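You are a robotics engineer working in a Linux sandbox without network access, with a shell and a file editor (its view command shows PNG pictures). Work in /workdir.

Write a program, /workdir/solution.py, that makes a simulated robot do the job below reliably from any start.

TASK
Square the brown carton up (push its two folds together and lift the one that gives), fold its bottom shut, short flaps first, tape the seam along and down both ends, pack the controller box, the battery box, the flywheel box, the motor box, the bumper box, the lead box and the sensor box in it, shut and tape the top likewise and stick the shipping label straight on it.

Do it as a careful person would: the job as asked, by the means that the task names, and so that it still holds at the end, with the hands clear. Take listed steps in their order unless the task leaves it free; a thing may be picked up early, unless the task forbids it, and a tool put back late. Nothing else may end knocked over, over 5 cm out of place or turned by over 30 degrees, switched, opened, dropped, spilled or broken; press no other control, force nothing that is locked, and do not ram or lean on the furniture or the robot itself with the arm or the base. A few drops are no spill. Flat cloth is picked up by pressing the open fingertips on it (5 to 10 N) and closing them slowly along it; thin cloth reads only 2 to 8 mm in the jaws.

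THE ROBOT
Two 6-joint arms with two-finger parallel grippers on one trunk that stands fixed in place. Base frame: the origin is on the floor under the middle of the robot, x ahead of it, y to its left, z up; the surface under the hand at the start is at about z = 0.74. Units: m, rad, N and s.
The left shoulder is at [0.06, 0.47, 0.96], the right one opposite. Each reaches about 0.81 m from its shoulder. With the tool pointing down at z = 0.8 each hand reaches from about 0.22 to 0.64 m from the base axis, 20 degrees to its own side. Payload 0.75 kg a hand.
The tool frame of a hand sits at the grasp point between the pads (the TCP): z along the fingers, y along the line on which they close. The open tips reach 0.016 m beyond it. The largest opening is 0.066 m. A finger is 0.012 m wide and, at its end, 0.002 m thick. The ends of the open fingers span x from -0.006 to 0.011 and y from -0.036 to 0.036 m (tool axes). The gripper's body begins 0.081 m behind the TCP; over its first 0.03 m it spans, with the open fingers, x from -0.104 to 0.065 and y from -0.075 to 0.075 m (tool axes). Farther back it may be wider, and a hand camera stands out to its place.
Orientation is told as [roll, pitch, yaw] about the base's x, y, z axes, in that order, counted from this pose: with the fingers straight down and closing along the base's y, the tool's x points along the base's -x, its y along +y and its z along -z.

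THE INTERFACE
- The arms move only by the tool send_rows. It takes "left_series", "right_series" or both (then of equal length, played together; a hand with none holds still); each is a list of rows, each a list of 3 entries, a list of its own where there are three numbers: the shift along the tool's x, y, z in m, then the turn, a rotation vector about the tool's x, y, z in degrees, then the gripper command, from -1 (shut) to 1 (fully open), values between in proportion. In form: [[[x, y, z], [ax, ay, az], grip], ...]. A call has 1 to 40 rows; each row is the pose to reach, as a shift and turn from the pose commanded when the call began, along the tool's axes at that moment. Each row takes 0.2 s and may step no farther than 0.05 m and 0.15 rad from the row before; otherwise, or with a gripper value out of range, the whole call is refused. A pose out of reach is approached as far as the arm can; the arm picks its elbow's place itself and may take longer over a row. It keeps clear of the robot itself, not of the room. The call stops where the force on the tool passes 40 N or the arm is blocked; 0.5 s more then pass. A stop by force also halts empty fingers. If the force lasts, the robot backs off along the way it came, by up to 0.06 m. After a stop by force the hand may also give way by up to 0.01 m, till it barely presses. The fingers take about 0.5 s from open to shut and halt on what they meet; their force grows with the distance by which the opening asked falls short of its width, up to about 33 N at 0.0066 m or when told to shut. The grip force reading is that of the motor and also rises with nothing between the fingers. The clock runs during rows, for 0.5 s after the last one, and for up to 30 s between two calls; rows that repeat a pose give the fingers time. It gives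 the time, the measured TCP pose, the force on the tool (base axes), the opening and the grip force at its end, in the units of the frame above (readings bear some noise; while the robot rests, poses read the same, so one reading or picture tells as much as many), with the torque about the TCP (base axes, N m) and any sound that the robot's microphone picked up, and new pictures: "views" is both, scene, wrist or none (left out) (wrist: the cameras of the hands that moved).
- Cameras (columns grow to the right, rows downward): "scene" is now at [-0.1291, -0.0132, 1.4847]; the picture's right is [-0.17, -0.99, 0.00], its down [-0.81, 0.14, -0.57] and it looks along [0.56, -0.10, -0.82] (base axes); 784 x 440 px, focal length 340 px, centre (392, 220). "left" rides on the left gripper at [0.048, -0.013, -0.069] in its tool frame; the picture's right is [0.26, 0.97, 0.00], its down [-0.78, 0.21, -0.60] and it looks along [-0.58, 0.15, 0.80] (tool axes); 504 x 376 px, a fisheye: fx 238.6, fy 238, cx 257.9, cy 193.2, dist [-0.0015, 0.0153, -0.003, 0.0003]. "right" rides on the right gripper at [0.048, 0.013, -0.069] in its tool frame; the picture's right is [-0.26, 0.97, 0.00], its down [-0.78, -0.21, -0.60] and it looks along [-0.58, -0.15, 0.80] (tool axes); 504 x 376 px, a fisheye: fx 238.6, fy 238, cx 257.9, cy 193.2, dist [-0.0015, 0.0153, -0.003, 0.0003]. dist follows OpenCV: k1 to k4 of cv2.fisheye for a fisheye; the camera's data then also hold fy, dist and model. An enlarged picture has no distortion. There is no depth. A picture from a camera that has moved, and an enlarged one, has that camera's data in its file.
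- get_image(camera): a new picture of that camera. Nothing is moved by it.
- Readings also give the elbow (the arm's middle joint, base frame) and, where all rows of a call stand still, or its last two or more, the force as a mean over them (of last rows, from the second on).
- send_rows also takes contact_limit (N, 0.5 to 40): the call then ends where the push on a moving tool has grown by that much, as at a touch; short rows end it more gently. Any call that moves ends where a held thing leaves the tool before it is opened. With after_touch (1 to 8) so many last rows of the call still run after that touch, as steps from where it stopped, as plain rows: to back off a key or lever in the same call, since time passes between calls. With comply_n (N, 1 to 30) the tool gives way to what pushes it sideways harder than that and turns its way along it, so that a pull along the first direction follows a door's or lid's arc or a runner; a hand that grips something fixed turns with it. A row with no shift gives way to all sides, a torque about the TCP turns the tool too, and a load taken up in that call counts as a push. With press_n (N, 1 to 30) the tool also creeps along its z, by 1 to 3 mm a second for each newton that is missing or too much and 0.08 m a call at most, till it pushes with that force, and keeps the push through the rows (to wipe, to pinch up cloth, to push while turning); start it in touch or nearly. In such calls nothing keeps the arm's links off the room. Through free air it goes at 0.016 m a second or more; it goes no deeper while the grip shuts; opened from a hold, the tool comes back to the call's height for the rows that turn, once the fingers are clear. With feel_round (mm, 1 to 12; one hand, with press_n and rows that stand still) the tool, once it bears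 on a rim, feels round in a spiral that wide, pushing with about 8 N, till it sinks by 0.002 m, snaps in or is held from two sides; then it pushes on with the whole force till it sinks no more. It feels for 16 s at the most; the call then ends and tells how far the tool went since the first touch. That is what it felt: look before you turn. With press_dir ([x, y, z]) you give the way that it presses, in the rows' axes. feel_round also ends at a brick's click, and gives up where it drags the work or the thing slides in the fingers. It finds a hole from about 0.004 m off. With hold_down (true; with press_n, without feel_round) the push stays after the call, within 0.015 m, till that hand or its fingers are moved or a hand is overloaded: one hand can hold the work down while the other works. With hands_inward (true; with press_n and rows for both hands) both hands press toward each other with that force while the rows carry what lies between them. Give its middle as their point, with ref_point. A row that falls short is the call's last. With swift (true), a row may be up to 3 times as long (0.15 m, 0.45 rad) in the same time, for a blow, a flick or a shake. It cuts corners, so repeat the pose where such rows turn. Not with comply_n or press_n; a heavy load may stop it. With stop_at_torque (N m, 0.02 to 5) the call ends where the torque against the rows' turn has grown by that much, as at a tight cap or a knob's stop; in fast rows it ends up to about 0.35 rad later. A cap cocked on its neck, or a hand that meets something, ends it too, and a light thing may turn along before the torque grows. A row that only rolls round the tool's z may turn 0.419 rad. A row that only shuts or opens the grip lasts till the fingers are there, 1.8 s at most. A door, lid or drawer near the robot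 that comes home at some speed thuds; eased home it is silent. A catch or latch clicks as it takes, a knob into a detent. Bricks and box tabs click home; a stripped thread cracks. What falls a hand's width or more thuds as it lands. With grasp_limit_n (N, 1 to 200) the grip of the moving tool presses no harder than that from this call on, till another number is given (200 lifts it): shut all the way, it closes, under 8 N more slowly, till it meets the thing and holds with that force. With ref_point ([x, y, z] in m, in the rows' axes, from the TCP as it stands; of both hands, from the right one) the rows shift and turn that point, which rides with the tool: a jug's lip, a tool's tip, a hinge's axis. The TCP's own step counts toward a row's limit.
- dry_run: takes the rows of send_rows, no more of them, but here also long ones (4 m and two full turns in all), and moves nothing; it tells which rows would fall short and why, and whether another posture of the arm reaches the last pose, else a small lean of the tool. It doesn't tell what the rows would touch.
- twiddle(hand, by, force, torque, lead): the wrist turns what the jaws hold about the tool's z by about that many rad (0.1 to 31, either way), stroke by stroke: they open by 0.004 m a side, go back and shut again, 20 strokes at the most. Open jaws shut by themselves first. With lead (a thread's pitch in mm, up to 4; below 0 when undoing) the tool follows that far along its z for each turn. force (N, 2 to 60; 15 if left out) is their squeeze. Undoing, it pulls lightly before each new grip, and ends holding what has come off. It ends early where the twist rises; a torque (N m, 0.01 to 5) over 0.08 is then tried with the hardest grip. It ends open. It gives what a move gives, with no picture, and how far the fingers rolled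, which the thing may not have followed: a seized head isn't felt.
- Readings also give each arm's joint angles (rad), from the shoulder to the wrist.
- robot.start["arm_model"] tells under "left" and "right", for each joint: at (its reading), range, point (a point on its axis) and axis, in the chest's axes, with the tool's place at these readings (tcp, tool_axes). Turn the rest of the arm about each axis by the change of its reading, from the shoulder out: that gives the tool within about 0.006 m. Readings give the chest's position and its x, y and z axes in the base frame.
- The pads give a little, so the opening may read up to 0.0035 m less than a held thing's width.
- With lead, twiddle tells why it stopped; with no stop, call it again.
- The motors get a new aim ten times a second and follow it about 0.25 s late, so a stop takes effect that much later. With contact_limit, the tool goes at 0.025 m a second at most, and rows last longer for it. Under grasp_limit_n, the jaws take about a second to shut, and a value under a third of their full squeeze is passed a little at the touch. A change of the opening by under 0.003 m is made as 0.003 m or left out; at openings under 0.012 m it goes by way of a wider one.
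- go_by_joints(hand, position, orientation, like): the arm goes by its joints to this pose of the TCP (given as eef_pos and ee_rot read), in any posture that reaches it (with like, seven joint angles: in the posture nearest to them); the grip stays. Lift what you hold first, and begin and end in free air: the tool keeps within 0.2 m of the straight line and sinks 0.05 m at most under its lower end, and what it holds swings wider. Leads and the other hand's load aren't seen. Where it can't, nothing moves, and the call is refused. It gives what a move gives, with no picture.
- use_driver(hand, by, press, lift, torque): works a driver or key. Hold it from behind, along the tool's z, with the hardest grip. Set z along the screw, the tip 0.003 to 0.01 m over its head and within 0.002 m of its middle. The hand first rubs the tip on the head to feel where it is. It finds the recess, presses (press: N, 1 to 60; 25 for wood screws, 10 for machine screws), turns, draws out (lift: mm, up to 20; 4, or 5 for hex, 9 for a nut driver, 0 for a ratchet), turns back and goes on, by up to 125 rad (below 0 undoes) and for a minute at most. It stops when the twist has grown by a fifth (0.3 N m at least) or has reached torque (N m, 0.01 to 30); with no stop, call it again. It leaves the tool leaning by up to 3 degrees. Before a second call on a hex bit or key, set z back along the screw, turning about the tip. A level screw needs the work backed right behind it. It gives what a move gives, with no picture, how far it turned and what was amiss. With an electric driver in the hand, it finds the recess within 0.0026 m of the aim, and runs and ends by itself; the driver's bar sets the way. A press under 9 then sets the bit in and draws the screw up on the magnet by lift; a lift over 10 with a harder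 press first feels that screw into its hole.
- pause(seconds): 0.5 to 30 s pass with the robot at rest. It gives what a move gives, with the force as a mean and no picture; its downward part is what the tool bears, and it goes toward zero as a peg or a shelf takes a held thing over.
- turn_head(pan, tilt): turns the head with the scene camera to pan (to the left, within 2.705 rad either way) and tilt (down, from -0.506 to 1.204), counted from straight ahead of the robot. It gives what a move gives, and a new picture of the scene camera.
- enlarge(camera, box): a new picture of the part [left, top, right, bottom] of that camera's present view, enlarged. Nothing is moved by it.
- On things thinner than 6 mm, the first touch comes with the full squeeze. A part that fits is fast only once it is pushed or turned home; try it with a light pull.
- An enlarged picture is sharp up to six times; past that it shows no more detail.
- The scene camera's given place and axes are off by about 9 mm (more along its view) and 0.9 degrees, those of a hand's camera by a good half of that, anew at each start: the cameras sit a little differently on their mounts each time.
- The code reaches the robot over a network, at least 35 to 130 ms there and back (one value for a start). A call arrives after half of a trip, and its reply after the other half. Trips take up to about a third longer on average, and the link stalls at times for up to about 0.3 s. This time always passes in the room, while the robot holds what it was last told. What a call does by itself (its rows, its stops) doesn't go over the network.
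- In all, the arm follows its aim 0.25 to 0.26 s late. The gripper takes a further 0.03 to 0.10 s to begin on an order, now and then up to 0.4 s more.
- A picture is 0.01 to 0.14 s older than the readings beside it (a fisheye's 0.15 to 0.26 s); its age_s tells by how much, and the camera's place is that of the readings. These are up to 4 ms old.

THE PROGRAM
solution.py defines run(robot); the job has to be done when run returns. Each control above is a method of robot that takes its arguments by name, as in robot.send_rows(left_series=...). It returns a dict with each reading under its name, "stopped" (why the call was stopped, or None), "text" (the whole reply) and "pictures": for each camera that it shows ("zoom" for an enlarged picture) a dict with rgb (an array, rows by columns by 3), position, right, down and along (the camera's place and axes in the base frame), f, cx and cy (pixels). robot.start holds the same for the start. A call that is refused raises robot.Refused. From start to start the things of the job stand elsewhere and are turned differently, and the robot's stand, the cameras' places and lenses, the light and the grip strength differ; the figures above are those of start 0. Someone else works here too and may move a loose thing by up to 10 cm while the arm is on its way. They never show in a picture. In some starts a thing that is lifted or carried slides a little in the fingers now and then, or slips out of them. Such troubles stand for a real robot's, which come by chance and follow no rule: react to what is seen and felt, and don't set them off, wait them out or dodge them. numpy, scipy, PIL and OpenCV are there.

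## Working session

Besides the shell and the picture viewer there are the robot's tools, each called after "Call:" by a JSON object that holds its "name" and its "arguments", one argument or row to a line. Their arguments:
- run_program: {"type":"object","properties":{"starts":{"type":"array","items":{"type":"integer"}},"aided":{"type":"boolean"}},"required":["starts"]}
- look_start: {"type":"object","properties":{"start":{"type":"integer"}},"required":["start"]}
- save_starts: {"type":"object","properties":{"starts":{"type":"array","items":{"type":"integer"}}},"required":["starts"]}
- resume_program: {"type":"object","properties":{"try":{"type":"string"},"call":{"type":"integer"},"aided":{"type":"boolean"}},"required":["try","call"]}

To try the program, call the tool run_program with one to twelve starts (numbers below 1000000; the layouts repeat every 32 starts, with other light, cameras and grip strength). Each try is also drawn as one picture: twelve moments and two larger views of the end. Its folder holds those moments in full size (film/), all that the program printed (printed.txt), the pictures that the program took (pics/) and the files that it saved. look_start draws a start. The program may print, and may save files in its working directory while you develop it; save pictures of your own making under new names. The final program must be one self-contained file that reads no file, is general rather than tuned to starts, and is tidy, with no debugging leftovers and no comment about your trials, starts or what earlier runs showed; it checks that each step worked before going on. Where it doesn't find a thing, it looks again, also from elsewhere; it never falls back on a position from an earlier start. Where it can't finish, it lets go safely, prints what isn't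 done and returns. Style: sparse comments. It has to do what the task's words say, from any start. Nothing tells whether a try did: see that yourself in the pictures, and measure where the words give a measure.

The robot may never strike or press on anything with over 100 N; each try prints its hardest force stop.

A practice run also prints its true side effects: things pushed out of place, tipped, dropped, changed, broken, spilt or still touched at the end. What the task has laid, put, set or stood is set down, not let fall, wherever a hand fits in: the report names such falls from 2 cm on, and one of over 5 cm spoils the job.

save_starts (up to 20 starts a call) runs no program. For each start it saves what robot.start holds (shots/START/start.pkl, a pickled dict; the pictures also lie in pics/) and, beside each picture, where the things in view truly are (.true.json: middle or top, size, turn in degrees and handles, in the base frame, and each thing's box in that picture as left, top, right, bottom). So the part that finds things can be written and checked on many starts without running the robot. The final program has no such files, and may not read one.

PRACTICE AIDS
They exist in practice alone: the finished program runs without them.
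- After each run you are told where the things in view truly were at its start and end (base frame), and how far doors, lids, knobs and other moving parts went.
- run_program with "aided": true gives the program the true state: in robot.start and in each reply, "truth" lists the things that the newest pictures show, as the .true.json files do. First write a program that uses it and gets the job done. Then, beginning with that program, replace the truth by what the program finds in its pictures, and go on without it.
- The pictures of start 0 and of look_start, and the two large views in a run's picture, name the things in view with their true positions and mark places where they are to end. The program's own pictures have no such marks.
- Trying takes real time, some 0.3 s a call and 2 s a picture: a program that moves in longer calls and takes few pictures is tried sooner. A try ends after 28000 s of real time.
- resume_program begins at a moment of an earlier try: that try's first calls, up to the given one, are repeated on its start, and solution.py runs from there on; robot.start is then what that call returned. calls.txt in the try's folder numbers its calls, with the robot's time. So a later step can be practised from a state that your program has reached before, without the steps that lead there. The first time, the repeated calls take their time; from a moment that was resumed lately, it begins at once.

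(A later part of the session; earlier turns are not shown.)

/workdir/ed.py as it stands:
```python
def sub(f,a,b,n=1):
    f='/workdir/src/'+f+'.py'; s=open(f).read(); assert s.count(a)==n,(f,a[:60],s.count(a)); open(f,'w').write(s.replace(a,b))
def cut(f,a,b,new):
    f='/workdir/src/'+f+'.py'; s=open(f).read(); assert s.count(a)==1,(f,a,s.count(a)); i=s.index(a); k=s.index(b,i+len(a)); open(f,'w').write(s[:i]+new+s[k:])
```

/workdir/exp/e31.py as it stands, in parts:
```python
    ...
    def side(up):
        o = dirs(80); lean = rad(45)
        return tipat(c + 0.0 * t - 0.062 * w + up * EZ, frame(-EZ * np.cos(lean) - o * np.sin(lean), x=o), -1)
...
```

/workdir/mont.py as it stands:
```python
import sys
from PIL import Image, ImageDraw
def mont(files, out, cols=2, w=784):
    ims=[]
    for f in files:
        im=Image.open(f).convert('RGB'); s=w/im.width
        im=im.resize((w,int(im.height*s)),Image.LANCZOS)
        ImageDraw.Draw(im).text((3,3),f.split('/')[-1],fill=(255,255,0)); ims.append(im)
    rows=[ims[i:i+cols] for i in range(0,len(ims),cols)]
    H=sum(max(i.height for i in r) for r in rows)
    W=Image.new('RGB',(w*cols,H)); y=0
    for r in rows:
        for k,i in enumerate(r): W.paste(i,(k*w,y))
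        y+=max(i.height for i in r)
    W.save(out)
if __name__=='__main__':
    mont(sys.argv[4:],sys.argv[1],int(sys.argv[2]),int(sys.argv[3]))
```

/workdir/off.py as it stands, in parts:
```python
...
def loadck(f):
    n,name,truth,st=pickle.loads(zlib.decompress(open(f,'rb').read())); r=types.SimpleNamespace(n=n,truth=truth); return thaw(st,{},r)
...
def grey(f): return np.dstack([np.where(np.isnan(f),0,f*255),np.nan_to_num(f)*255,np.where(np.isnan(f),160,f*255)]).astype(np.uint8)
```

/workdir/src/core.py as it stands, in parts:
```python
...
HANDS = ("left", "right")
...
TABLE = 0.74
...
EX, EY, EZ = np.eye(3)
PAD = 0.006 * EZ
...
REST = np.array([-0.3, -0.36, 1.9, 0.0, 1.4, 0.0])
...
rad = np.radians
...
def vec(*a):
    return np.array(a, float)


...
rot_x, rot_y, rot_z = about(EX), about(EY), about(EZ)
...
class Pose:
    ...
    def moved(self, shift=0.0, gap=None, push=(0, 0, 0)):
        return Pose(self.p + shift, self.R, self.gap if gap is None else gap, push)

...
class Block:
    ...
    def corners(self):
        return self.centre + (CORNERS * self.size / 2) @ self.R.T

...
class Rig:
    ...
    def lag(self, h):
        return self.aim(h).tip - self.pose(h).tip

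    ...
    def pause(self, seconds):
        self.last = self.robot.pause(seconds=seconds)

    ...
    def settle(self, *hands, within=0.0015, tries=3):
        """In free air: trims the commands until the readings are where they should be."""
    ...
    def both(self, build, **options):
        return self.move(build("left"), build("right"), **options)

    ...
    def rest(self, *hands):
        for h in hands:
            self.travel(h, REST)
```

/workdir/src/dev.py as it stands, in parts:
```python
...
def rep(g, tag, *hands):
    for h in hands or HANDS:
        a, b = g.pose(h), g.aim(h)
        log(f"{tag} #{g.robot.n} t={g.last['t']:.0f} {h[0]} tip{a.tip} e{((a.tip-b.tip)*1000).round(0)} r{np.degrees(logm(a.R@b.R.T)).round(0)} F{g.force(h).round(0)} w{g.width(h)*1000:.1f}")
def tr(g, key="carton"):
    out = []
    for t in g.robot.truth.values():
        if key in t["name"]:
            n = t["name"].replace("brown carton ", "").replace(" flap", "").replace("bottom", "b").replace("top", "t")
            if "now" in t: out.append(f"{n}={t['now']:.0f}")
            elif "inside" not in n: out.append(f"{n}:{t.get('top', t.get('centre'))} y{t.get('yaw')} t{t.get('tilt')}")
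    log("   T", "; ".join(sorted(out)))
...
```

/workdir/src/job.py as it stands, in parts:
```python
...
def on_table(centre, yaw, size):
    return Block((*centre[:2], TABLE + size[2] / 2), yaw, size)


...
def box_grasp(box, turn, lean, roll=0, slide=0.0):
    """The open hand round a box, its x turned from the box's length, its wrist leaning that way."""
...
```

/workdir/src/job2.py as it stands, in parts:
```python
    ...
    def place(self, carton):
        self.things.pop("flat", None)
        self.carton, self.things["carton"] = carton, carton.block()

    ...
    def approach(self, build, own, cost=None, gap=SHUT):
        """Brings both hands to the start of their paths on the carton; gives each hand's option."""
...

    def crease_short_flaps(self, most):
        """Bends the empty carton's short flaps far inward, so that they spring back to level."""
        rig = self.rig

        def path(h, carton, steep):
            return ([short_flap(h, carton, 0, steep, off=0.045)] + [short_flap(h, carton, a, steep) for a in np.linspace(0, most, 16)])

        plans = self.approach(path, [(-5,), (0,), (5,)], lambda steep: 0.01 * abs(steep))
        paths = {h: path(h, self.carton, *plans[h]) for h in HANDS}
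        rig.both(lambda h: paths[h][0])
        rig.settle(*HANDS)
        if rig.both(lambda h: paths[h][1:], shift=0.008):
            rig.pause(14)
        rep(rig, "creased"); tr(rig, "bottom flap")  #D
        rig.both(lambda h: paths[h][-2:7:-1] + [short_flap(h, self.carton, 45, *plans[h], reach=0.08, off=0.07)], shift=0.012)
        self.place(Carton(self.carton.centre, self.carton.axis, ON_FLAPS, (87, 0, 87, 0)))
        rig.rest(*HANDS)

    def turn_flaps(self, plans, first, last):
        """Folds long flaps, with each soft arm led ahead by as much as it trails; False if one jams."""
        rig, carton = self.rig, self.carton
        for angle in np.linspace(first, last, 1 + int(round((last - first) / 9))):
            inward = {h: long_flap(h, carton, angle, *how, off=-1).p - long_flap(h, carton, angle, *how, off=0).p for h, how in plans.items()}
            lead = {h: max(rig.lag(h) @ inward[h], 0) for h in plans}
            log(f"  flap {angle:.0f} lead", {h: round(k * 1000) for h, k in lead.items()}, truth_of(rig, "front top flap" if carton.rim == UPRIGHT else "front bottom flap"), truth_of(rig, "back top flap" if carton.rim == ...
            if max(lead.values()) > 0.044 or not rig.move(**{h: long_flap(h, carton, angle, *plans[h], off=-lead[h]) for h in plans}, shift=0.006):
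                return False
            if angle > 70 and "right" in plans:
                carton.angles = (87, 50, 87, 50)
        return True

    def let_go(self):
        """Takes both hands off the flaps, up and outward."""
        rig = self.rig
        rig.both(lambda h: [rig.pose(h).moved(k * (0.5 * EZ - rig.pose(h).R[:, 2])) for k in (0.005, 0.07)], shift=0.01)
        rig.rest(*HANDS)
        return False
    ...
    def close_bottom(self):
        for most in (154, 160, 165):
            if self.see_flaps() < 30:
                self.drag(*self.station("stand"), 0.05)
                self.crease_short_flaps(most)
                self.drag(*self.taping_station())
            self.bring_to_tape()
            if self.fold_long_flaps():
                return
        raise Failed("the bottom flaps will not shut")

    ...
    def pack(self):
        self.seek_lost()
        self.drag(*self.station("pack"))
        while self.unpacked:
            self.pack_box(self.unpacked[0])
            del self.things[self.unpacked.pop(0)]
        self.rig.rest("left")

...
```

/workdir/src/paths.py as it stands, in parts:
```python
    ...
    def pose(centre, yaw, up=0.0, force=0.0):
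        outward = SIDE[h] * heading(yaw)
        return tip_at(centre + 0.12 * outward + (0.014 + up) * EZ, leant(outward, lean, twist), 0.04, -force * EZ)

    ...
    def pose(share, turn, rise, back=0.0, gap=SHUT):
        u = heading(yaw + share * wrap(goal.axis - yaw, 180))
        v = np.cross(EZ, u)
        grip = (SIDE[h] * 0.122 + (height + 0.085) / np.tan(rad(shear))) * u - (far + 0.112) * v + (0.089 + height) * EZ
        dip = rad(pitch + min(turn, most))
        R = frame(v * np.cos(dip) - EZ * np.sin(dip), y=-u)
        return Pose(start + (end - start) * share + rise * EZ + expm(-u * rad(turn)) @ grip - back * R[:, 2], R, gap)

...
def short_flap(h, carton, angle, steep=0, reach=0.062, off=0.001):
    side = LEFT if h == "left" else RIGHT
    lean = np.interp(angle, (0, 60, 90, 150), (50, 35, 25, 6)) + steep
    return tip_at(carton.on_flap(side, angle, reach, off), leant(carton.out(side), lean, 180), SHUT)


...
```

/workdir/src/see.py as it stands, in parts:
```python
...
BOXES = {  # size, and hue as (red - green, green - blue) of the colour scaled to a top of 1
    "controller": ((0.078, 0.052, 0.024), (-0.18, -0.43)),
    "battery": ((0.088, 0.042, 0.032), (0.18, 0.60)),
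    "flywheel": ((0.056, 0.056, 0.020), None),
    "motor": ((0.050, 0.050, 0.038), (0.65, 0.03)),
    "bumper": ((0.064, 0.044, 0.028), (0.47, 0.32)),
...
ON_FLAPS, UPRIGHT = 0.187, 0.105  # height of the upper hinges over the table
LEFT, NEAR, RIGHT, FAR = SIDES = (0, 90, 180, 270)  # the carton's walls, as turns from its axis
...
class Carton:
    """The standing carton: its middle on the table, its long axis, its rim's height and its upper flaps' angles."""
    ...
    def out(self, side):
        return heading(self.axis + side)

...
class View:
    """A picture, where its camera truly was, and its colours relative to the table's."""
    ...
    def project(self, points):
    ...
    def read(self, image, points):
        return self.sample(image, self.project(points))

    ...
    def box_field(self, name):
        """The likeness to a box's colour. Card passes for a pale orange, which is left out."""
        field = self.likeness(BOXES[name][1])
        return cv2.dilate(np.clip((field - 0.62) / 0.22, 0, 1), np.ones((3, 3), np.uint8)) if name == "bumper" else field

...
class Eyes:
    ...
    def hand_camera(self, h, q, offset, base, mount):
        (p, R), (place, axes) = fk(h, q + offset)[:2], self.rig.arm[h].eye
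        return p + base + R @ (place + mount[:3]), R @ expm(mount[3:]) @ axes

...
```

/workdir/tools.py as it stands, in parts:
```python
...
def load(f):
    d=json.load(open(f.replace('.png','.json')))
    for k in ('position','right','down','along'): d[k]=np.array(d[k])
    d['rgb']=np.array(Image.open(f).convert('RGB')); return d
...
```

```bash
cd /workdir && sed -n 1,107p src/job2.py; for r in runs/11[47]_start*; do echo "$r $(grep -c '^touch left' $r/log.txt) $(grep 'squeeze' $r/log.txt | awk '{printf "%s/%s/%s ", $4,$9,$10}' | cut -c1-200)"; done
```

```text
    # -------------------------------------------------------------- erecting the carton

    def see_tube(self, shears):
        """Looks at the lying carton; True if it is where it was."""
        (centre, yaw, _), shape = self.tube, functools.partial(tube, far=self.far)
        view = self.eyes.scene(on_table(centre + 0.04 * heading(yaw), yaw, (0.56, 0.4, 0.2)).corners())
        shear, found, turned, share = view.find_card(shape, shears, centre, yaw)
        if len(shears) > 1 and shear > 2:
            shear, found, turned, share = view.find_card(shape, shear + np.arange(-9, 10, 3), found, turned)
        cmp_tube(self.rig, found, turned, shear, share)  #D
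        if share < 0.35:
            raise Failed("the carton is not to be seen")
        self.tube = found, turned, shear
        reach = 0.17 * np.cos(rad(shear))
        self.things["flat"] = on_table(found + reach / 2 * heading(turned), turned, (0.244 + abs(reach), 0.273, 0.008 + 0.17 * np.sin(rad(shear))))
        return norm(found - centre) < 0.006 and abs(turned - yaw) < 3

    def slide_flat(self):
        rig = self.rig
        for _ in range(5):
            centre, yaw, _ = self.tube
            self.flat = centre + 0.085 * heading(yaw), yaw
            way = self.flat_way()
            off = way[-1][0] - self.flat[0]
            if abs(off[0]) < 0.015 and -0.03 < off[1] < 0.007 and abs(way[-1][1] - yaw) < 4:
                return
            plans, goals = rig.agree(lambda h, *how: sliding(h, way, *how), [()], list(itertools.product((-10, 0, 10, 20, 30), (0, 180))),
                                     lambda lean, twist: 0.004 * abs(lean), ("flat",))
            paths = {h: sliding(h, way, *plans[h]) for h in HANDS}
            rig.enter(goals, 0.04)
            if self.see_tube((2,)):
                rig.both(lambda h: paths[h][1])
                rig.both(lambda h: paths[h][2:], shift=0.008, turn=0.04)
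                self.tube = way[-1][0] - 0.085 * heading(way[-1][1]), way[-1][1], 2
            rig.rest(*HANDS)
            self.see_tube((2,))
        raise Failed("the flat carton cannot be brought to its place")

    def touch_table(self, poses):
        """Sets both hands down on the table; the heights at which they stop correct the arms' own."""
        rig = self.rig
        rig.both(lambda h: poses[h].moved(0.014 * EZ), shift=0.01)
        rig.settle(*HANDS)
        for h in HANDS:
            for depth in np.arange(-0.008, 0.02, 0.003):
                rig.move(**{h: poses[h].moved(-depth * EZ)}, shift=0.004)
                if rig.lag(h)[2] < -0.004:
                    error = rig.pose(h).tip[2] - 0.011 * abs(poses[h].R[2, 0]) - TABLE
                    log("touch", h, round(error * 1000, 1), rig.lag(h), rig.force(h))  #D
                    rig.arm[h].base = rig.arm[h].base - error * EZ
                    break
        rig.both(lambda h: poses[h].moved(0.006 * EZ))

    def open_flat(self, fold, u, force):
        rig = self.rig
        self.touch_table({h: at_fold(h, fold, u, -0.022) for h in HANDS})
        rig.both(lambda h: [at_fold(h, fold, u, squeeze, lift) for squeeze, lift in ((-0.012, 0), (0.008, 0), (0.012, 0.022))], shift=0.004)
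        for squeeze in np.arange(0.018, 0.09, 0.006):
            if not rig.both(lambda h: at_fold(h, fold, u, squeeze, 0.022), shift=0.004):
                return False
            apart = (rig.pose("right").tip - rig.pose("left").tip) @ u
            log(f"  squeeze {squeeze:.3f} apart {apart:.4f} F {rig.force('left') @ u:.0f} {rig.force('right') @ u:.0f} z {rig.pose('left').tip[2] - TABLE:.4f} {rig.pose('right').tip[2] - TABLE:.4f}", truth_of(rig, "back wall"))  #D
            if (rig.force("right") - rig.force("left")) @ u > 2 * force or apart < 0.4:
                break
        return True

    def square(self):
        """Pushes the folds together, raises the one that gives, and bends the tube past square so that it stays."""
        rig = self.rig
        for force in (24, 28, 24, 31, 21, 28, 0):
            self.see_tube((2, 20, 35, 50, 70, 90))
            if self.tube[2] < 10:
                self.slide_flat()
            centre, yaw, shear = self.tube
            if shear > 84:
                return
            u = heading(yaw)
            fold, first = centre - 0.12 * u, max(shear, 30)

            def path(h, slide):
                start = at_fold(h, fold, u, -0.022) if shear < 10 else at_corner(h, fold, u, shear).moved(SIDE[h] * 0.02 * u)
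                bend = [at_corner(h, fold + slide * u, u, angle) for angle in range(100, 141, 10) if h == "right"]
                return [start.moved(0.05 * EZ), start.moved(0.004 * EZ)] + raising(h, fold, u, first, slide) + bend

            plans, goals = rig.agree(path, [(slide,) for slide in np.arange(0, 0.21, 0.03)], ignore=("flat", "table"),
                                     cost=lambda slide: 3 * abs((centre + slide * u)[1] + 0.06))
            paths, foot = {h: path(h, *plans[h]) for h in HANDS}, fold + plans["left"][0] * u
            rig.enter(goals, SHUT)
            if not self.see_tube((shear,)):
                continue
            if self.open_flat(fold, u, force) if shear < 10 else rig.both(lambda h: paths[h][1], shift=0.01):
                rig.both(lambda h: paths[h][2:10], shift=0.008)
                tr(rig, "back wall")  #D
                rig.move(right=at_corner("right", foot, u, 97), shift=0.005)
                stop = rig.aim("left")
                rig.move(left=[stop.moved(0.002 * EZ - 0.03 * u), stop.moved(0.06 * EZ - 0.06 * u), stop.moved(0.2 * EZ - 0.16 * u)], shift=0.01)
                rig.move(right=paths["right"][10:], shift=0.008)
                rig.pause(5)
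                tr(rig, "back wall"); rep(rig, "bent", "right")  #D
                rig.move(right=[at_corner("right", foot, u, angle).moved((0.008 + (130 - angle) * 0.0003) * EZ) for angle in range(130, 79, -10)], shift=0.01)
                self.tube = foot + 0.12 * u, yaw, 90
            rig.both(lambda h: [rig.pose(h).moved(SIDE[h] * 0.02 * u + up * EZ) for up in (0.01, 0.08)])
            self.things["flat"] = on_table(self.tube[0], yaw, (0.3, 0.273, 0.18 if self.tube[2] > 10 else 0.012))
            rig.rest(*HANDS)
        raise Failed("the carton will not stay square")

runs/114_start12 1 0.4254/0.0042/0.0219 0.4255/0.0041/0.0204 0.4251/0.0046/0.0199 0.4249/0.0048/0.0205 0.4247/0.0047/0.0209 0.4255/0.0047/0.0195 l/e[/1. r/e[-1./-1. 
runs/114_start13 1 0.4229/0.0049/0.0246 0.4232/0.0043/0.0243 0.4228/0.0042/0.0223 0.4226/0.0047/0.0217 0.4223/0.0046/0.0209 l/e[/2. r/e[-1./0. 
runs/114_start14 1 0.4248/0.0052/0.0209 0.4247/0.0054/0.0229 0.4245/0.0049/0.0211 0.4242/0.0049/0.0215 0.4244/0.0047/0.0210 
runs/114_start7 1 0.4227/0.0049/0.0227 0.4226/0.0054/0.0221 0.4229/0.0046/0.0223 0.4227/0.0050/0.0219 0.4223/0.0054/0.0210 l/e[2./0. r/e[-2./1. 
runs/114_start8 1 0.4216/0.0042/0.0231 0.4212/0.0038/0.0236 0.4206/0.0049/0.0227 0.4206/0.0041/0.0220 0.4207/0.0042/0.0218 l/e[/2. r/e[/1. 
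runs/114_start9 1 0.4234/0.0058/0.0218 0.4242/0.0051/0.0216 0.4236/0.0054/0.0210 0.4238/0.0049/0.0207 0.4235/0.0049/0.0200 l/e[2./0. r/e[-2./-1. 
runs/117_start0 1 0.4228/0.0049/0.0231 0.4228/0.0058/0.0242 0.4233/0.0058/0.0223 0.4223/0.0052/0.0221 0.4228/0.0055/0.0226 l/e[/0. r/]/e[-2. 
runs/117_start15 1 0.4208/0.0056/0.0262 0.4204/0.0055/0.0266 0.4193/0.0052/0.0256 0.4195/0.0055/0.0246 0.4200/0.0053/0.0243 
runs/117_start2 1 0.4219/0.0055/0.0228 0.4218/0.0057/0.0229 0.4215/0.0050/0.0225 0.4213/0.0053/0.0225 0.4218/0.0052/0.0211 l/e[/2. r/e[-3./-0. 
runs/117_start33 1 0.4234/0.0049/0.0234 0.4236/0.0045/0.0250 0.4238/0.0040/0.0230 0.4228/0.0045/0.0231 0.4232/0.0043/0.0220 l/]/e[-0. r/e[/0. 
runs/117_start35 1 0.4236/0.0052/0.0228 0.4242/0.0050/0.0236 0.4244/0.0050/0.0222 0.4233/0.0045/0.0219 0.4238/0.0045/0.0212 l/]/e[ r/e[-2./-1. 
runs/117_start6 5 0.4060/0.0042/0.0262 0.3993/0.0042/0.0275 0.4228/0.0052/0.0230 0.4232/0.0051/0.0230 0.4230/0.0049/0.0218 0.4232/0.0050/0.0211 0.4223/0.0053/0.0210 0.4204/0.0035/0.0235 0.4210/0.0034/0.0236 0.4201/0.00
```

```bash
cd /workdir && cat > /tmp/e1.py <<'EOF'
from ed import *
cut('job2','    def crease_short_flaps(self, most):','    def turn_flaps(','''    def crease_short_flaps(self, most):
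        """Bends the empty carton's short flaps far inward, so that they spring back to level. The hands barely fit
        between the long flaps: one that comes down on an edge tries again a little to the side."""
        rig, aside = self.rig, dict.fromkeys(HANDS, 0.0)

        def path(h, carton, steep):
            return ([short_flap(h, carton, 0, steep, off=0.045)] + [short_flap(h, carton, a, steep) for a in np.linspace(0, most, 16)])

        def bend(first, last, shift=0.008):
            angles = np.linspace(first, last, 2 + abs(last - first) // 10)
            return rig.both(lambda h: [short_flap(h, self.carton, a, *plans[h]).moved(aside[h] * self.carton.out(NEAR)) for a in angles], shift=shift)

        def caught():
            return [h for h in HANDS if rig.lag(h)[2] < -0.012 or rig.last["stopped"]]

        plans = self.approach(path, [(-5,), (0,), (5,)], lambda steep: 0.01 * abs(steep))
        rig.both(lambda h: short_flap(h, self.carton, 0, *plans[h], off=0.045))
        rig.settle(*HANDS)
        bend(0, 120)
        for shift in (0.01, -0.01, 0.019, -0.019):
            rep(rig, "bending")  #D
            if held_up := caught():
                bend(100, 60)
                aside.update(dict.fromkeys(held_up, shift))
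                bend(60, 120)
        creased = not caught() and bend(120, most) and not caught()
        if creased:
            rig.pause(14)
        rep(rig, "creased"); tr(rig, "bottom flap")  #D
        bend(most - 10 if creased else 100, 82, 0.012)
        rig.both(lambda h: short_flap(h, self.carton, 45, *plans[h], reach=0.08, off=0.07), shift=0.012)
        self.place(Carton(self.carton.centre, self.carton.axis, ON_FLAPS, (87 if creased else 45, 0) * 2))
        rig.rest(*HANDS)
        return creased

''')
sub('job2','''                self.crease_short_flaps(most)
''','''                if not self.crease_short_flaps(most):
                    continue
''')
EOF
python3 /tmp/e1.py; python3 --version; grep -n "ON_FLAPS\|UPRIGHT" src/see.py | head; sed -n '/def stow(/,/def see_label/p' src/job2.py; grep -B14 -A6 "cannot be packed" runs/117_start0/log.txt | cut -c1-190;  grep -B12 -A6 "cannot be packed" runs/117_start33/log.txt | cut -c1-190
```

```text
Python 3.13.15
44:ON_FLAPS, UPRIGHT = 0.187, 0.105  # height of the upper hinges over the table
95:        skew[1, 0] = 0.035 * (self.rim == UPRIGHT)
    def stow(self):
        """Sets the box in the left hand down on its stack; False if it has swung round in the jaws or is lost."""
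        rig, (_, name, home, (lean, _, slide)) = self.rig, self.held
        stack = STACK_OF[name]
        for _ in range(4):
            spot = Block((*self.carton.at(STACKS[stack][0])[:2], self.levels[stack] + home.size[2] / 2), self.carton.axis, home.size)
            path = stowing(self.carton, spot, lean, slide)
            score, q = rig.rate("left", path, ("carton", "table", "right", *BOXES))
            if score:
                rig.travel("left", q, pace=0.8)
                if self.see_carton():
                    break
            self.drag(*self.station("pack"), 0.025 if score else 0.01)
        else:
            raise Failed("the carton does not stay in its place")
        if self.holds_box():
            grasp = box_grasp(home, 0, lean, 0, slide)
            swing = self.eyes.hand("left").find_swing(name, rig.pose("left"), (home.corners() - grasp.p) @ grasp.R)
            log("   swing", swing); cmp_held(self)  #D
            if abs(swing) > 20:
                self.put()
                return False
            rig.settle("left")
            rig.move(left=[pose.moved(gap=SHUT) for pose in path[1:-1]], shift=0.01)
            rig.settle("left", tries=2)
            rig.lower("left", path[-1], np.arange(0.012, -0.017, -0.004))
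        placed, top = self.holds_box(), spot.top + rig.pose("left").p[2] - path[-1].p[2]
        self.release(spot, path[-1])
        rig.move(left=[pose for pose in path[-2::-1] if pose.p[2] > rig.aim("left").p[2] - 0.005], shift=0.015)
        cmp_box(rig, name, spot, round(top - spot.top, 3), "put")  #D
        if placed:
            self.levels[stack] = np.clip(top, spot.top - 0.003, spot.top + 0.03)
        elif not self.lies_in_carton(name):
            self.seek_box(name)
            return False
        return True

    def lies_in_carton(self, name):
        view = self.eyes.peer("left", self.carton.at(up=-0.08), -EZ, 0.15, (0.26, 0.32))
        fits = (view.find_box(name, None, level) for level in {FLOOR, *self.levels})
        return any(share > 0.45 and self.things["carton"].distance(box.centre) < 0 for box, share in fits)

    def pack_box(self, name):
        for _ in range(8):
            found = self.packing_grasps(name, self.things[name])
            log("pack", name, found and found[0][0])  #D
            if not found:
                self.restage(name)
            elif self.take("left", name, *found[0]) and self.stow():
                return
        raise Failed(f"the {name} box cannot be packed")

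    def pack(self):
        self.seek_lost()
        self.drag(*self.station("pack"))
        while self.unpacked:
            self.pack_box(self.unpacked[0])
            del self.things[self.unpacked.pop(0)]
        self.rig.rest("left")

    def restage(self, name):
        """Moves a box to where it can be taken in the way that its stack needs."""
        size, room = self.things[name].size, [on_table(self.carton.centre, self.carton.axis, BODY + (0.12, 0.12, 0))]
        spots = (spot for spot in self.parking(name, room) if self.packing_grasps(name, on_table(*spot, size)))
        spots = list(itertools.islice(spots, 30))
        if not (self.shift_box("left", name, spots) or self.rake("left", name) or self.shift_box("left", name, spots, True)):
            raise Failed(f"the {name} box is out of reach")

    def fold_top(self):
        """With the boxes under them the short flaps cannot be creased flat, so the right hand wedges both down."""
        rig = self.rig

        def first(h, carton, lean):
            return pinning(carton, lean) if h == "left" else wedging(carton)

        def path(h, carton, lean, *how):
            return (first(h, carton, lean) + changing_flaps(h, carton, *how) + [long_flap(h, carton, a, *how, off=-0.02) for a in range(0, 91, 15)]
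                    + [straddling(carton, 0.01)] * (h == "left"))

        plans = self.approach(path, list(itertools.product((44, 38, 33), (15, 30, 45, 60), (41, 49))),
                              lambda lean, skew, _: 0.004 * skew - 0.008 * (lean - 44))
        short, plans = {h: first(h, self.carton, plans[h][0]) for h in HANDS}, {h: plans[h][1:] for h in HANDS}
        rig.both(lambda h: short[h][0])
        rig.settle(*HANDS)
        if not (rig.both(lambda h: short[h][1:-2], shift=0.008) and rig.move(right=short["right"][-2:], shift=0.004)) or rig.lag("right")[2] < -0.016:
            return self.let_go()
        rep(rig, "wedge"); snap(self, self.carton.at(), 0.2, "top flap")  #D
        far, near = ({h: plans[h]} for h in HANDS)
        rig.move(left=changing_flaps("left", self.carton, *plans["left"]), shift=0.012)
        if not self.turn_flaps(far, 0, 56):
            return self.let_go()
        rep(rig, "far"); snap(self, self.carton.at(), 0.2, "top flap")  #D
        rig.move(right=changing_flaps("right", self.carton, *plans["right"]), shift=0.012)
        return self.hold_shut(plans) if self.turn_flaps(far, 63, 90) and self.turn_flaps(near, 0, 90) else self.let_go()

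    def close_top(self):
        for _ in range(4):
            if self.see_flaps() < 30:
                self.drag(*self.taping_station())
            self.bring_to_tape()
            if self.fold_long_flaps() if min(self.carton.angles[::2]) > 80 else self.fold_top():
                return
        raise Failed("the top flaps will not shut")

    # -------------------------------------------------------------- label

    def see_label(self):
   swing -24
   held shift [ 3. -6. -2.] tilt 18
   lowered -4 [-1. -1. -3.]
   see sensor put [ 2. -3.  0.] yaw 0 share 1.00
pack sensor (0, 8, 0, 0.0)
   see sensor near [4. 0. 0.] yaw -0 share 0.92
pack sensor (90, 8, 0, 0.0)
   see sensor near [ 4. -0.  0.] yaw -0 share 0.89
   grasp sensor left (90, 8, 0, 0.0) finger-truth y 4 box [ 4. -0.  0.] lag [ 0.  1. -1.] w -2.2
   carton [ 0.37  -0.001] 122 (0, 0, 0, 0) share 0.96 err [ 7. -2.] 0 tilt None bb90 bw88 fb90 lb90 lw92 rb90 rw92
   swing -56
   held shift [ 4. -6.  1.] tilt 18
   lowered -4 [ 0. -1. -4.]
   see sensor put [ 3. -2.  0.] yaw -1 share 1.00
FAIL #794 pack:2379>pack_box:2373 Failed('the sensor box cannot be packed')
   carton [ 0.37  -0.001] 122 (0, 0, 0, 0) share 0.97 err [ 7. -2.] 0 tilt None bb90 bw88 fb90 lb90 lw92 rb90 rw92
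pack sensor (0, 8, 0, 0.0)
   see sensor near [3. 0. 0.] yaw -1 share 0.86
pack sensor (90, 8, 0, 0.0)
   see sensor near [ 3. -0.  0.] yaw -1 share 0.88
   grasp sensor left (90, 8, 0, 0.0) finger-truth y 2 box [ 2. -0.  0.] lag [-0.  1.  1.] w -2.2
   lowered -4 [ 1. -1. -4.]
   see sensor put [ 0. -3.  0.] yaw -2 share 1.00
pack sensor (0, 8, 0, 0.0)
   see sensor near [-1. -2.  0.] yaw -1 share 0.94
pack sensor (90, 8, 0, 0.0)
   see sensor near [-0. -2.  0.] yaw -1 share 0.92
   grasp sensor left (90, 8, 0, 0.0) finger-truth y 0 box [-0. -2.  0.] lag [-0. -2. -1.] w -2.2
   carton [ 0.37  -0.004] 122 (0, 0, 0, 0) share 0.98 err [ 3. -7.] 0 tilt None bb90 bw88 fb90 lb90 lw92 rb90 rw92
   swing -24
   held shift [-1.  5.  0.] tilt 17
   lowered -4 [ 1. -1. -5.]
   see sensor put [ 1. -1.  0.] yaw -1 share 1.00
FAIL #851 pack:2379>pack_box:2373 Failed('the sensor box cannot be packed')
   carton [ 0.37  -0.004] 122 (0, 0, 0, 0) share 0.98 err [ 3. -7.] 0 tilt None bb90 bw88 fb90 lb90 lw92 rb90 rw92
pack sensor (0, 8, 0, 0.0)
   see sensor near [-1. -2.  0.] yaw -2 share 0.96
pack sensor (90, 8, 0, 0.0)
   see sensor near [-1. -2.  0.] yaw -1 share 0.90
   grasp sensor left (90, 8, 0, 0.0) finger-truth y -1 box [-1. -2.  0.] lag [0. 2. 1.] w -2.2
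```

```bash
cd /workdir && sed -n '/def find_swing/,/^    def /p' src/see.py; for r in runs/11[4-7]_start*; do echo "$r $(grep -E '^   swing|held shift|^   grasp' $r/log.txt | awk '/grasp/{n=substr($2,1,3)} /swing/{s=$2; f=1} /held shift/{if(f) printf "%s:%s/%s ", n,s,$NF; f=0}' | cut -c1-230)"; done; sed -n 1,60p src/see.py
```

```text
    def find_swing(self, name, hand, corners):
        """By how many degrees the box in a hand has swung round the pads; its corners are those it had in the tool frame."""
        field, rim = self.box_field(name) - 0.45, np.linspace(corners[:, None], corners, 5).reshape(-1, 3)

        def cover(angle, slid):
            pixels = self.project(hand.p + ((rim - PAD) @ rot_y(rad(angle)).T + PAD + slid * EZ) @ hand.R.T)
            return field[cv2.fillConvexPoly(np.zeros(field.shape, np.uint8), cv2.convexHull(np.int32(pixels)), 1) > 0].sum()

        return max(itertools.product(range(-72, 73, 8), (-0.004, 0.002, 0.008)), key=lambda option: cover(*option))[0]

    def find_flat(self, centre=None, yaw=None, radius=0.024):
runs/114_start12 con:0/0 bat:0/1 fly:8/17 mot:0/18 bum:0/40 lea:-8/40 sen:-64/18 sen:0/17 
runs/114_start13 con:0/1 bat:0/0 fly:8/18 mot:0/17 bum:0/40 lea:-8/40 sen:0/18 
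runs/114_start14 
runs/114_start7 con:0/0 bat:0/0 fly:0/18 mot:8/18 bum:-8/44 lea:0/43 sen:-8/18 
runs/114_start8 con:0/1 bat:0/2 fly:0/18 mot:-8/18 bum:-16/40 lea:8/39 sen:-8/18 
runs/114_start9 con:0/0 bat:0/1 fly:8/17 mot:0/18 bum:0/40 lea:8/39 sen:0/18 
runs/115_start14 con:0/3 bat:0/1 fly:0/18 mot:8/18 bum:0/39 lea:-8/40 sen:0/18 
runs/116_start9 
runs/117_start0 con:0/0 bat:0/0 fly:0/18 mot:0/18 bum:8/40 lea:0/40 sen:64/18 sen:-64/18 sen:-24/18 sen:-56/18 sen:-8/19 
runs/117_start15 
runs/117_start2 con:0/3 bat:0/1 fly:8/18 mot:0/17 bum:0/40 lea:0/40 sen:0/18 
runs/117_start33 con:0/1 bat:0/0 fly:0/17 mot:0/18 bum:0/41 lea:0/40 sen:-32/18 sen:-56/18 sen:-24/17 sen:-24/17 sen:8/18 
runs/117_start35 con:0/0 bat:0/0 fly:-8/18 mot:-8/18 bum:-8/40 lea:-8/40 sen:16/17 
runs/117_start6 


# ------------------------------------------------------------------ shapes

BOXES = {  # size, and hue as (red - green, green - blue) of the colour scaled to a top of 1
    "controller": ((0.078, 0.052, 0.024), (-0.18, -0.43)),
    "battery": ((0.088, 0.042, 0.032), (0.18, 0.60)),
    "flywheel": ((0.056, 0.056, 0.020), None),
    "motor": ((0.050, 0.050, 0.038), (0.65, 0.03)),
    "bumper": ((0.064, 0.044, 0.028), (0.47, 0.32)),
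    "lead": ((0.070, 0.040, 0.026), (-0.47, 0.33)),
    "sensor": ((0.052, 0.038, 0.022), (0.24, -0.42)),
}
ARM_ERRORS = np.repeat((0.015, 0.05, 0.005, 0.004, 0.008), 3)  # arm joints, wrist joints, base, camera place and turn
CARD, RED, TAPE = (0.19, 0.215), (0.62, 0.04), (0.29, 0.31)


def cuboid(x, y, z):
    return np.array(list(itertools.product(x, y, z)), float)


def prism(profile, near, far=None):
    """A profile in x and z, drawn out along y."""
    return np.array([(x, y, z) for x, z in profile for y in (-near, far or near)])


def disc(x, y, radius, z):
    return np.array([(x + radius * np.cos(a), y + radius * np.sin(a), k) for a in np.arange(24) * np.pi / 12 for k in z])


def placed(shape, centre, yaw):
    return [centre + piece @ rot_z(rad(yaw)).T for piece in shape]


FLAT = [prism([(-0.205, 0), (-0.205, 0.008), (-0.035, 0.014), (0.205, 0.014), (0.205, 0.006), (0.035, 0)], 0.0485),
        prism([(-0.201, 0.004), (-0.201, 0.008), (-0.039, 0.014), (-0.039, 0.01)], 0.1327),
        prism([(-0.031, 0.01), (-0.031, 0.014), (0.201, 0.014), (0.201, 0.01)], 0.1365),
        prism([(-0.201, 0), (-0.201, 0.004), (0.031, 0.004), (0.031, 0)], 0.1365),
        prism([(0.039, 0), (0.039, 0.004), (0.201, 0.01), (0.201, 0.006)], 0.1327)]
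GUN = [cuboid((-0.063, 0.065), (-0.011, 0.011), (0.014, 0.044)), disc(0.125, 0.023, 0.037, (0.055,))]
GUN_RESTS = (0, 0, 0.029), (90, 8, 0.02), (180, 4, 0.022), (270, 20, 0.032), (270, -48, 0.168)
FEEDER = [cuboid((-0.06, 0.06), (-0.034, 0.075), (0, 0.072))]
LABEL = [cuboid((-0.038, 0.038), (-0.057, 0.057), (0.075,))]
ON_FLAPS, UPRIGHT = 0.187, 0.105  # height of the upper hinges over the table
LEFT, NEAR, RIGHT, FAR = SIDES = (0, 90, 180, 270)  # the carton's walls, as turns from its axis
CLOSED = (90, 90, 90, 90)


def section(notch, shear=90):
    """The outline of the four walls, or of the narrower flaps, with the end walls at that angle."""
    up, out = heading(shear)[:2], heading(shear - 90)[:2]
    return [p for i in (-1, 1) for k in (-1, 1) for p in (vec(i * (0.12 - notch), k * 0.004) + k * 0.085 * up,
                                                          vec(i * 0.12, 0) + k * (0.085 - notch) * up + i * 0.004 * out)]


def fallen_gun(roll, pitch, height):
    """The gun's handle, roll and tape: rolled about the handle, with the nose raised, and with the handle's middle so high."""
    R, z = rot_y(-rad(pitch)) @ expm(rad(roll) * EX), (0.005, 0.054)
    pieces = GUN[0], disc(0.126, 0.023, 0.054, z), np.vstack([disc(0.176, 0.03, 0.002, z), disc(0.231, -0.04, 0.012, z)])
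    if roll == 180:  # its side plate hides the rest
```

```bash
cd /workdir && sed -n '/def box_field/,/^    def /p' src/see.py; sed -n '/^class View/,/def box_field/p' src/see.py | head -90; ls runs/117_start0/pics | grep left | tail -22 | grep png | tr '\n' ' '; grep -n "get_image" runs/117_start0/calls.txt | tail -14 | cut -c1-60
```

```text
    def box_field(self, name):
        """The likeness to a box's colour. Card passes for a pale orange, which is left out."""
        field = self.likeness(BOXES[name][1])
        return cv2.dilate(np.clip((field - 0.62) / 0.22, 0, 1), np.ones((3, 3), np.uint8)) if name == "bumper" else field

    def card(self):
class View:
    """A picture, where its camera truly was, and its colours relative to the table's."""

    def __init__(self, picture, position=None, axes=None, white=None, brink=None):
        self.picture, self.brink = picture, brink
        self.position = picture["position"] if position is None else position
        self.axes = camera_axes(picture) if axes is None else axes
        self.rgb = cv2.GaussianBlur(picture["rgb"].astype(np.float32), (0, 0), 0.8) + 4
        self.white = self.table_colour() if white is None else white
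        tint = self.rgb / self.white
        top = tint.max(-1)
        self.hue = -np.diff(tint, axis=-1) / top[..., None]
        pale = top[(norm(self.hue) < 0.06) & (top > 0.45)]
        self.light = top / (np.percentile(pale, 70) if pale.size > 0.05 * top.size else 1)

    def project(self, points):
        pic, d = self.picture, (points - self.position) @ self.axes
        if pic.get("model") == "fisheye":
            r = norm(d[..., :2]) + 1e-12
            t = np.arctan2(r, d[..., 2])
            scale = t * np.polyval([*pic["dist"][::-1], 1], t * t) / r
        else:
            scale = 1 / np.maximum(d[..., 2], 1e-3)
        return d[..., :2] * scale[..., None] * (pic["f"], pic.get("fy", pic["f"])) + (pic["cx"], pic["cy"])

    def point(self, pixel, z):
        """Where the ray of a pixel comes to the height z."""
        pic = self.picture
        d = (pixel - vec(pic["cx"], pic["cy"])) / pic["f"] + 1e-9
        ray = self.axes @ vec(*d, norm(d) / np.tan(norm(d)) if pic.get("model") == "fisheye" else 1)
        return self.position + ray * (z - self.position[2]) / ray[2]

    def scale(self, point):
        return self.picture["f"] / norm(point - self.position)

    @staticmethod
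    def sample(image, pixels, outside=np.nan):
        return map_coordinates(image, [pixels[..., 1] - 0.5, pixels[..., 0] - 0.5], order=1, cval=outside)

    def read(self, image, points):
        return self.sample(image, self.project(points))

    def table_colour(self):
        points = cuboid(np.linspace(0.3, 0.68, 30), np.linspace(-0.6, 0.4, 60), (TABLE,))
        colours = np.stack([self.read(self.rgb[..., k], points) for k in range(3)], -1)
        colours = colours[np.isfinite(colours[:, 0])]
        return np.median(colours[colours.min(1) > np.percentile(colours.min(1), 75)], 0)

    def likeness(self, hue):
        """How much each pixel has of a hue, from 0 to 1; None stands for black."""
        if hue is None:
            return np.clip((0.68 - self.light) / 0.3, 0, 1) * np.clip((0.2 - norm(self.hue)) / 0.06, 0, 1)
        hue = np.array(hue, np.float32)
        share = self.hue @ hue / (hue @ hue)
        off = norm(self.hue - share[..., None] * hue) / (0.035 + 0.075 * norm(hue))
        fits = np.clip(2 - off, 0, 1) * np.clip((1.7 - share) / 0.25, 0, 1) * np.clip((self.light - 0.14) / 0.06, 0, 1)
        return np.clip(share, 0, 1) * fits

    def box_field(self, name):
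768_left.png 776_left.png 793_left.png 799_left.png 808_left.png 824_left.png 831_left.png 839_left.png 859_left.png 865_left.png 874_left.png 6:6 11.4 s get_image
66:66 185.5 s get_image
186:186 404.7 s get_image
```

```bash
cd /workdir && sed -n '/    def hand(/,/^    def /p' src/see.py; ls runs/117_start0/pics | grep -v json | awk -F_ '$1>700 && $1<880' | tr '\n' ' '
```

```text
    def hand(self, h):
        rig, arm = self.rig, self.rig.arm[h]
        rig.play({h: [(arm.want, arm.gap, arm.push)]}, views="wrist")
        camera = self.hand_camera(h, rig.joints(h), arm.offset, arm.base, arm.mount)
        return View(rig.last["pictures"][h], *camera, self.white.get(h))

    def postures(self, h, target, direction, spread, distances):
712_left.png 738_left.png 745_zoom.png 746_left.png 762_left.png 764_zoom.png 765_zoom.png 768_left.png 775_zoom.png 776_left.png 793_left.png 795_zoom.png 796_zoom.png 799_left.png 807_zoom.png 808_left.png 824_left.png 826_zoom.png 827_zoom.png 831_left.png 838_zoom.png 839_left.png 856_zoom.png 859_left.png 861_zoom.png 862_zoom.png 865_left.png 873_zoom.png 874_left.png 
```

```bash
cd /workdir && P=runs/117_start0/pics; Q=runs/117_start33/pics; ls $Q | grep -v json | awk -F_ '$1>780 && $1<930' | tr '\n' ' '; python3 mont.py /tmp/m.png 3 420 $P/746_left.png $P/776_left.png $P/808_left.png $P/839_left.png $P/874_left.png $P/712_left.png
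```

```text
796_left.png 803_zoom.png 804_left.png 820_left.png 822_zoom.png 823_zoom.png 826_left.png 834_zoom.png 835_left.png 850_left.png 852_zoom.png 853_zoom.png 856_left.png 866_zoom.png 867_left.png 882_left.png 885_zoom.png 886_zoom.png 889_left.png 899_zoom.png 900_left.png 918_zoom.png 921_left.png 923_zoom.png 924_zoom.png 927_left.png 
```

View /tmp/m.png

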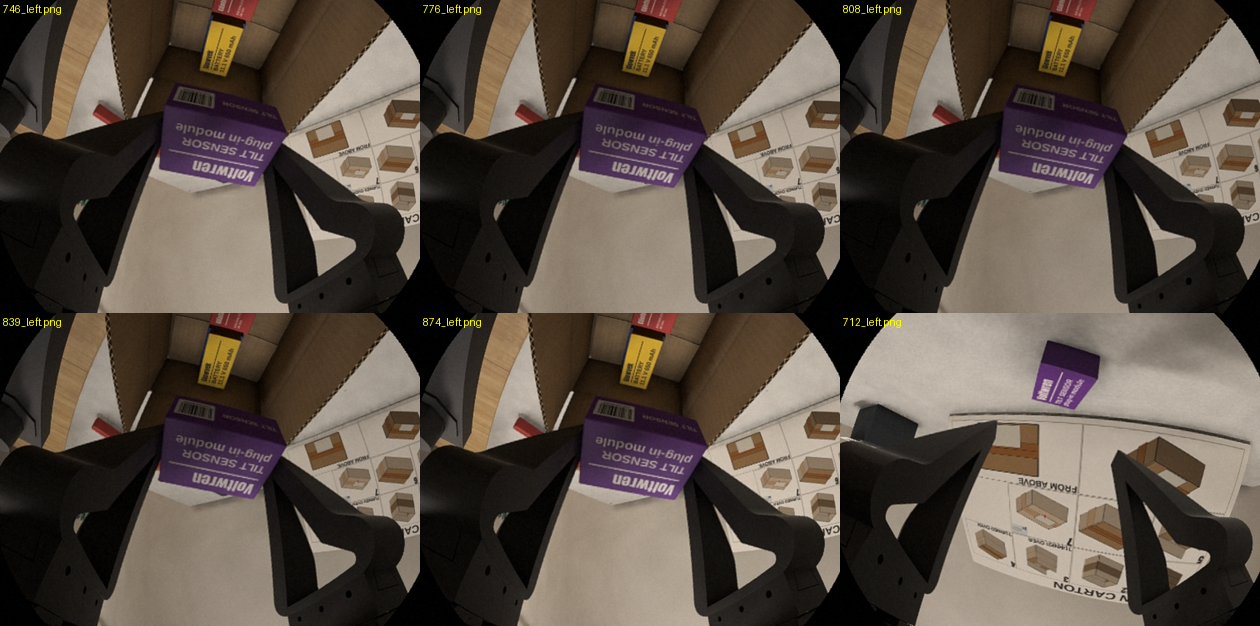

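```bash
cd /workdir && cat > /tmp/t.py <<'EOF'
exec(open('/workdir/off.py').read())
import glob,re,os
def curves(run,pic,name,how):
    cks=glob.glob(f'runs/{run}/pack.ck'); j=loadck(cks[0]); g=j.rig; arm=g.arm['left']; q=REST
    p=load(f'runs/{run}/pics/{pic}_left.png'); v=View(p,*j.eyes.hand_camera('left',q,arm.offset,arm.base,arm.mount),j.eyes.white.get('left'))
    hand=arm.pose(q); home=on_table(vec(.4,.2,TABLE),0,np.array(BOXES[name][0])); 
    lean,_,slide=how; size=home.size
    if name=='sensor': home=on_table(vec(.4,.2,TABLE),0,size[[1,0,2]])
    grasp=box_grasp(home,0,lean,0,slide); corners=(home.corners()-grasp.p)@grasp.R
    f0=v.box_field(name); field,rim=f0-.45,np.linspace(corners[:,None],corners,5).reshape(-1,3)
    def mask(a,s):
        px=v.project(hand.p+((rim-PAD)@rot_y(rad(a)).T+PAD+s*EZ)@hand.R.T); return cv2.fillConvexPoly(np.zeros(field.shape,np.uint8),cv2.convexHull(np.int32(px)),1)>0
    c=[max(field[mask(a,s)].sum() for s in (-.004,.002,.008)) for a in range(-72,73,8)]
    print(run,pic,mask(0,.002).sum(),np.round(np.array(c)/100).astype(int))
    im=grey(f0); im[mask(0,.002)]=im[mask(0,.002)]//2+np.uint8([0,100,0]); return im
ims=[curves('117_start0',k,'sensor',(8,0,0.0)) for k in (746,776,808,874)]+[curves('117_start33',k,'sensor',(8,0,0.0)) for k in (804,835)]
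cv2.imwrite('/tmp/m.png',np.vstack([np.hstack(ims[:3]),np.hstack(ims[3:])])[::2,::2,::-1])
EOF
python3 /tmp/t.py; sed -n '/^STACKS/,/^STACK_OF/p;/^def box_grasp/,/^def /p;/def packing_grasps/,/^    def /p' src/job.py
```

```text
117_start0 746 14081 [25 26 26 26 25 26 27 26 27 26 23 24 21 19 20 21 24 27 24]
117_start0 776 14081 [26 26 25 26 25 26 26 26 26 24 23 22 19 19 19 21 24 26 23]
117_start0 808 14081 [26 27 25 26 26 27 27 27 26 23 24 22 19 19 19 20 24 26 23]
117_start0 874 14081 [26 27 26 26 26 26 27 27 27 26 24 24 21 20 20 22 24 27 25]
117_start33 804 16830 [31 34 36 35 36 36 36 35 36 36 32 30 29 25 23 22 25 26 30]
117_start33 835 16830 [31 34 36 34 35 36 36 35 34 33 29 28 25 22 22 21 23 24 28]
STACKS = ((-0.07, 26, 0.024), (0.007, 8, 0.0), (0.078, -14, -0.02))  # place on the carton's axis; the hand's lean and offset there
STACK_OF = dict(zip(BOXES, (0, 0, 1, 1, 2, 2, 1)))
def box_grasp(box, turn, lean, roll=0, slide=0.0):
    """The open hand round a box, its x turned from the box's length, its wrist leaning that way."""
    way = heading(box.yaw + turn)
    R = expm(way * rad(roll)) @ frame(leaning(way, lean), x=way)
    pad = box.centre + slide * way
    lowest = 0.005 + 0.01 * np.cos(rad(lean)) + 0.008 * abs(np.sin(rad(lean))) + 0.015 * abs(np.sin(rad(roll)))
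    pad[2] = max(pad[2], box.top - box.size[2] + lowest)
    return Pose(pad - R @ PAD, R, min(OPEN, span(box, turn, roll) + 0.024))


def jaws(box):
    def packing_grasps(self, name, box):
        """Grasps with which the left hand can put this box on its stack."""
        _, lean, slide = STACKS[STACK_OF[name]]
        width = max(k for k in box.size[:2] if k < 0.0605)
        options = [(turn, lean + more, 0, slide) for turn in (0, 90, 180, 270) for more in (0, -3, 3) if across(box, turn) == width]
        return self.rig.ranked("left", lambda *how: pick_path(box, *how), options, ignore=(name, "leaflet", "right"),
                               cost=lambda turn, tilt, *_: 0.03 * abs(tilt - lean))

    def holds(self, h, box, how):
```

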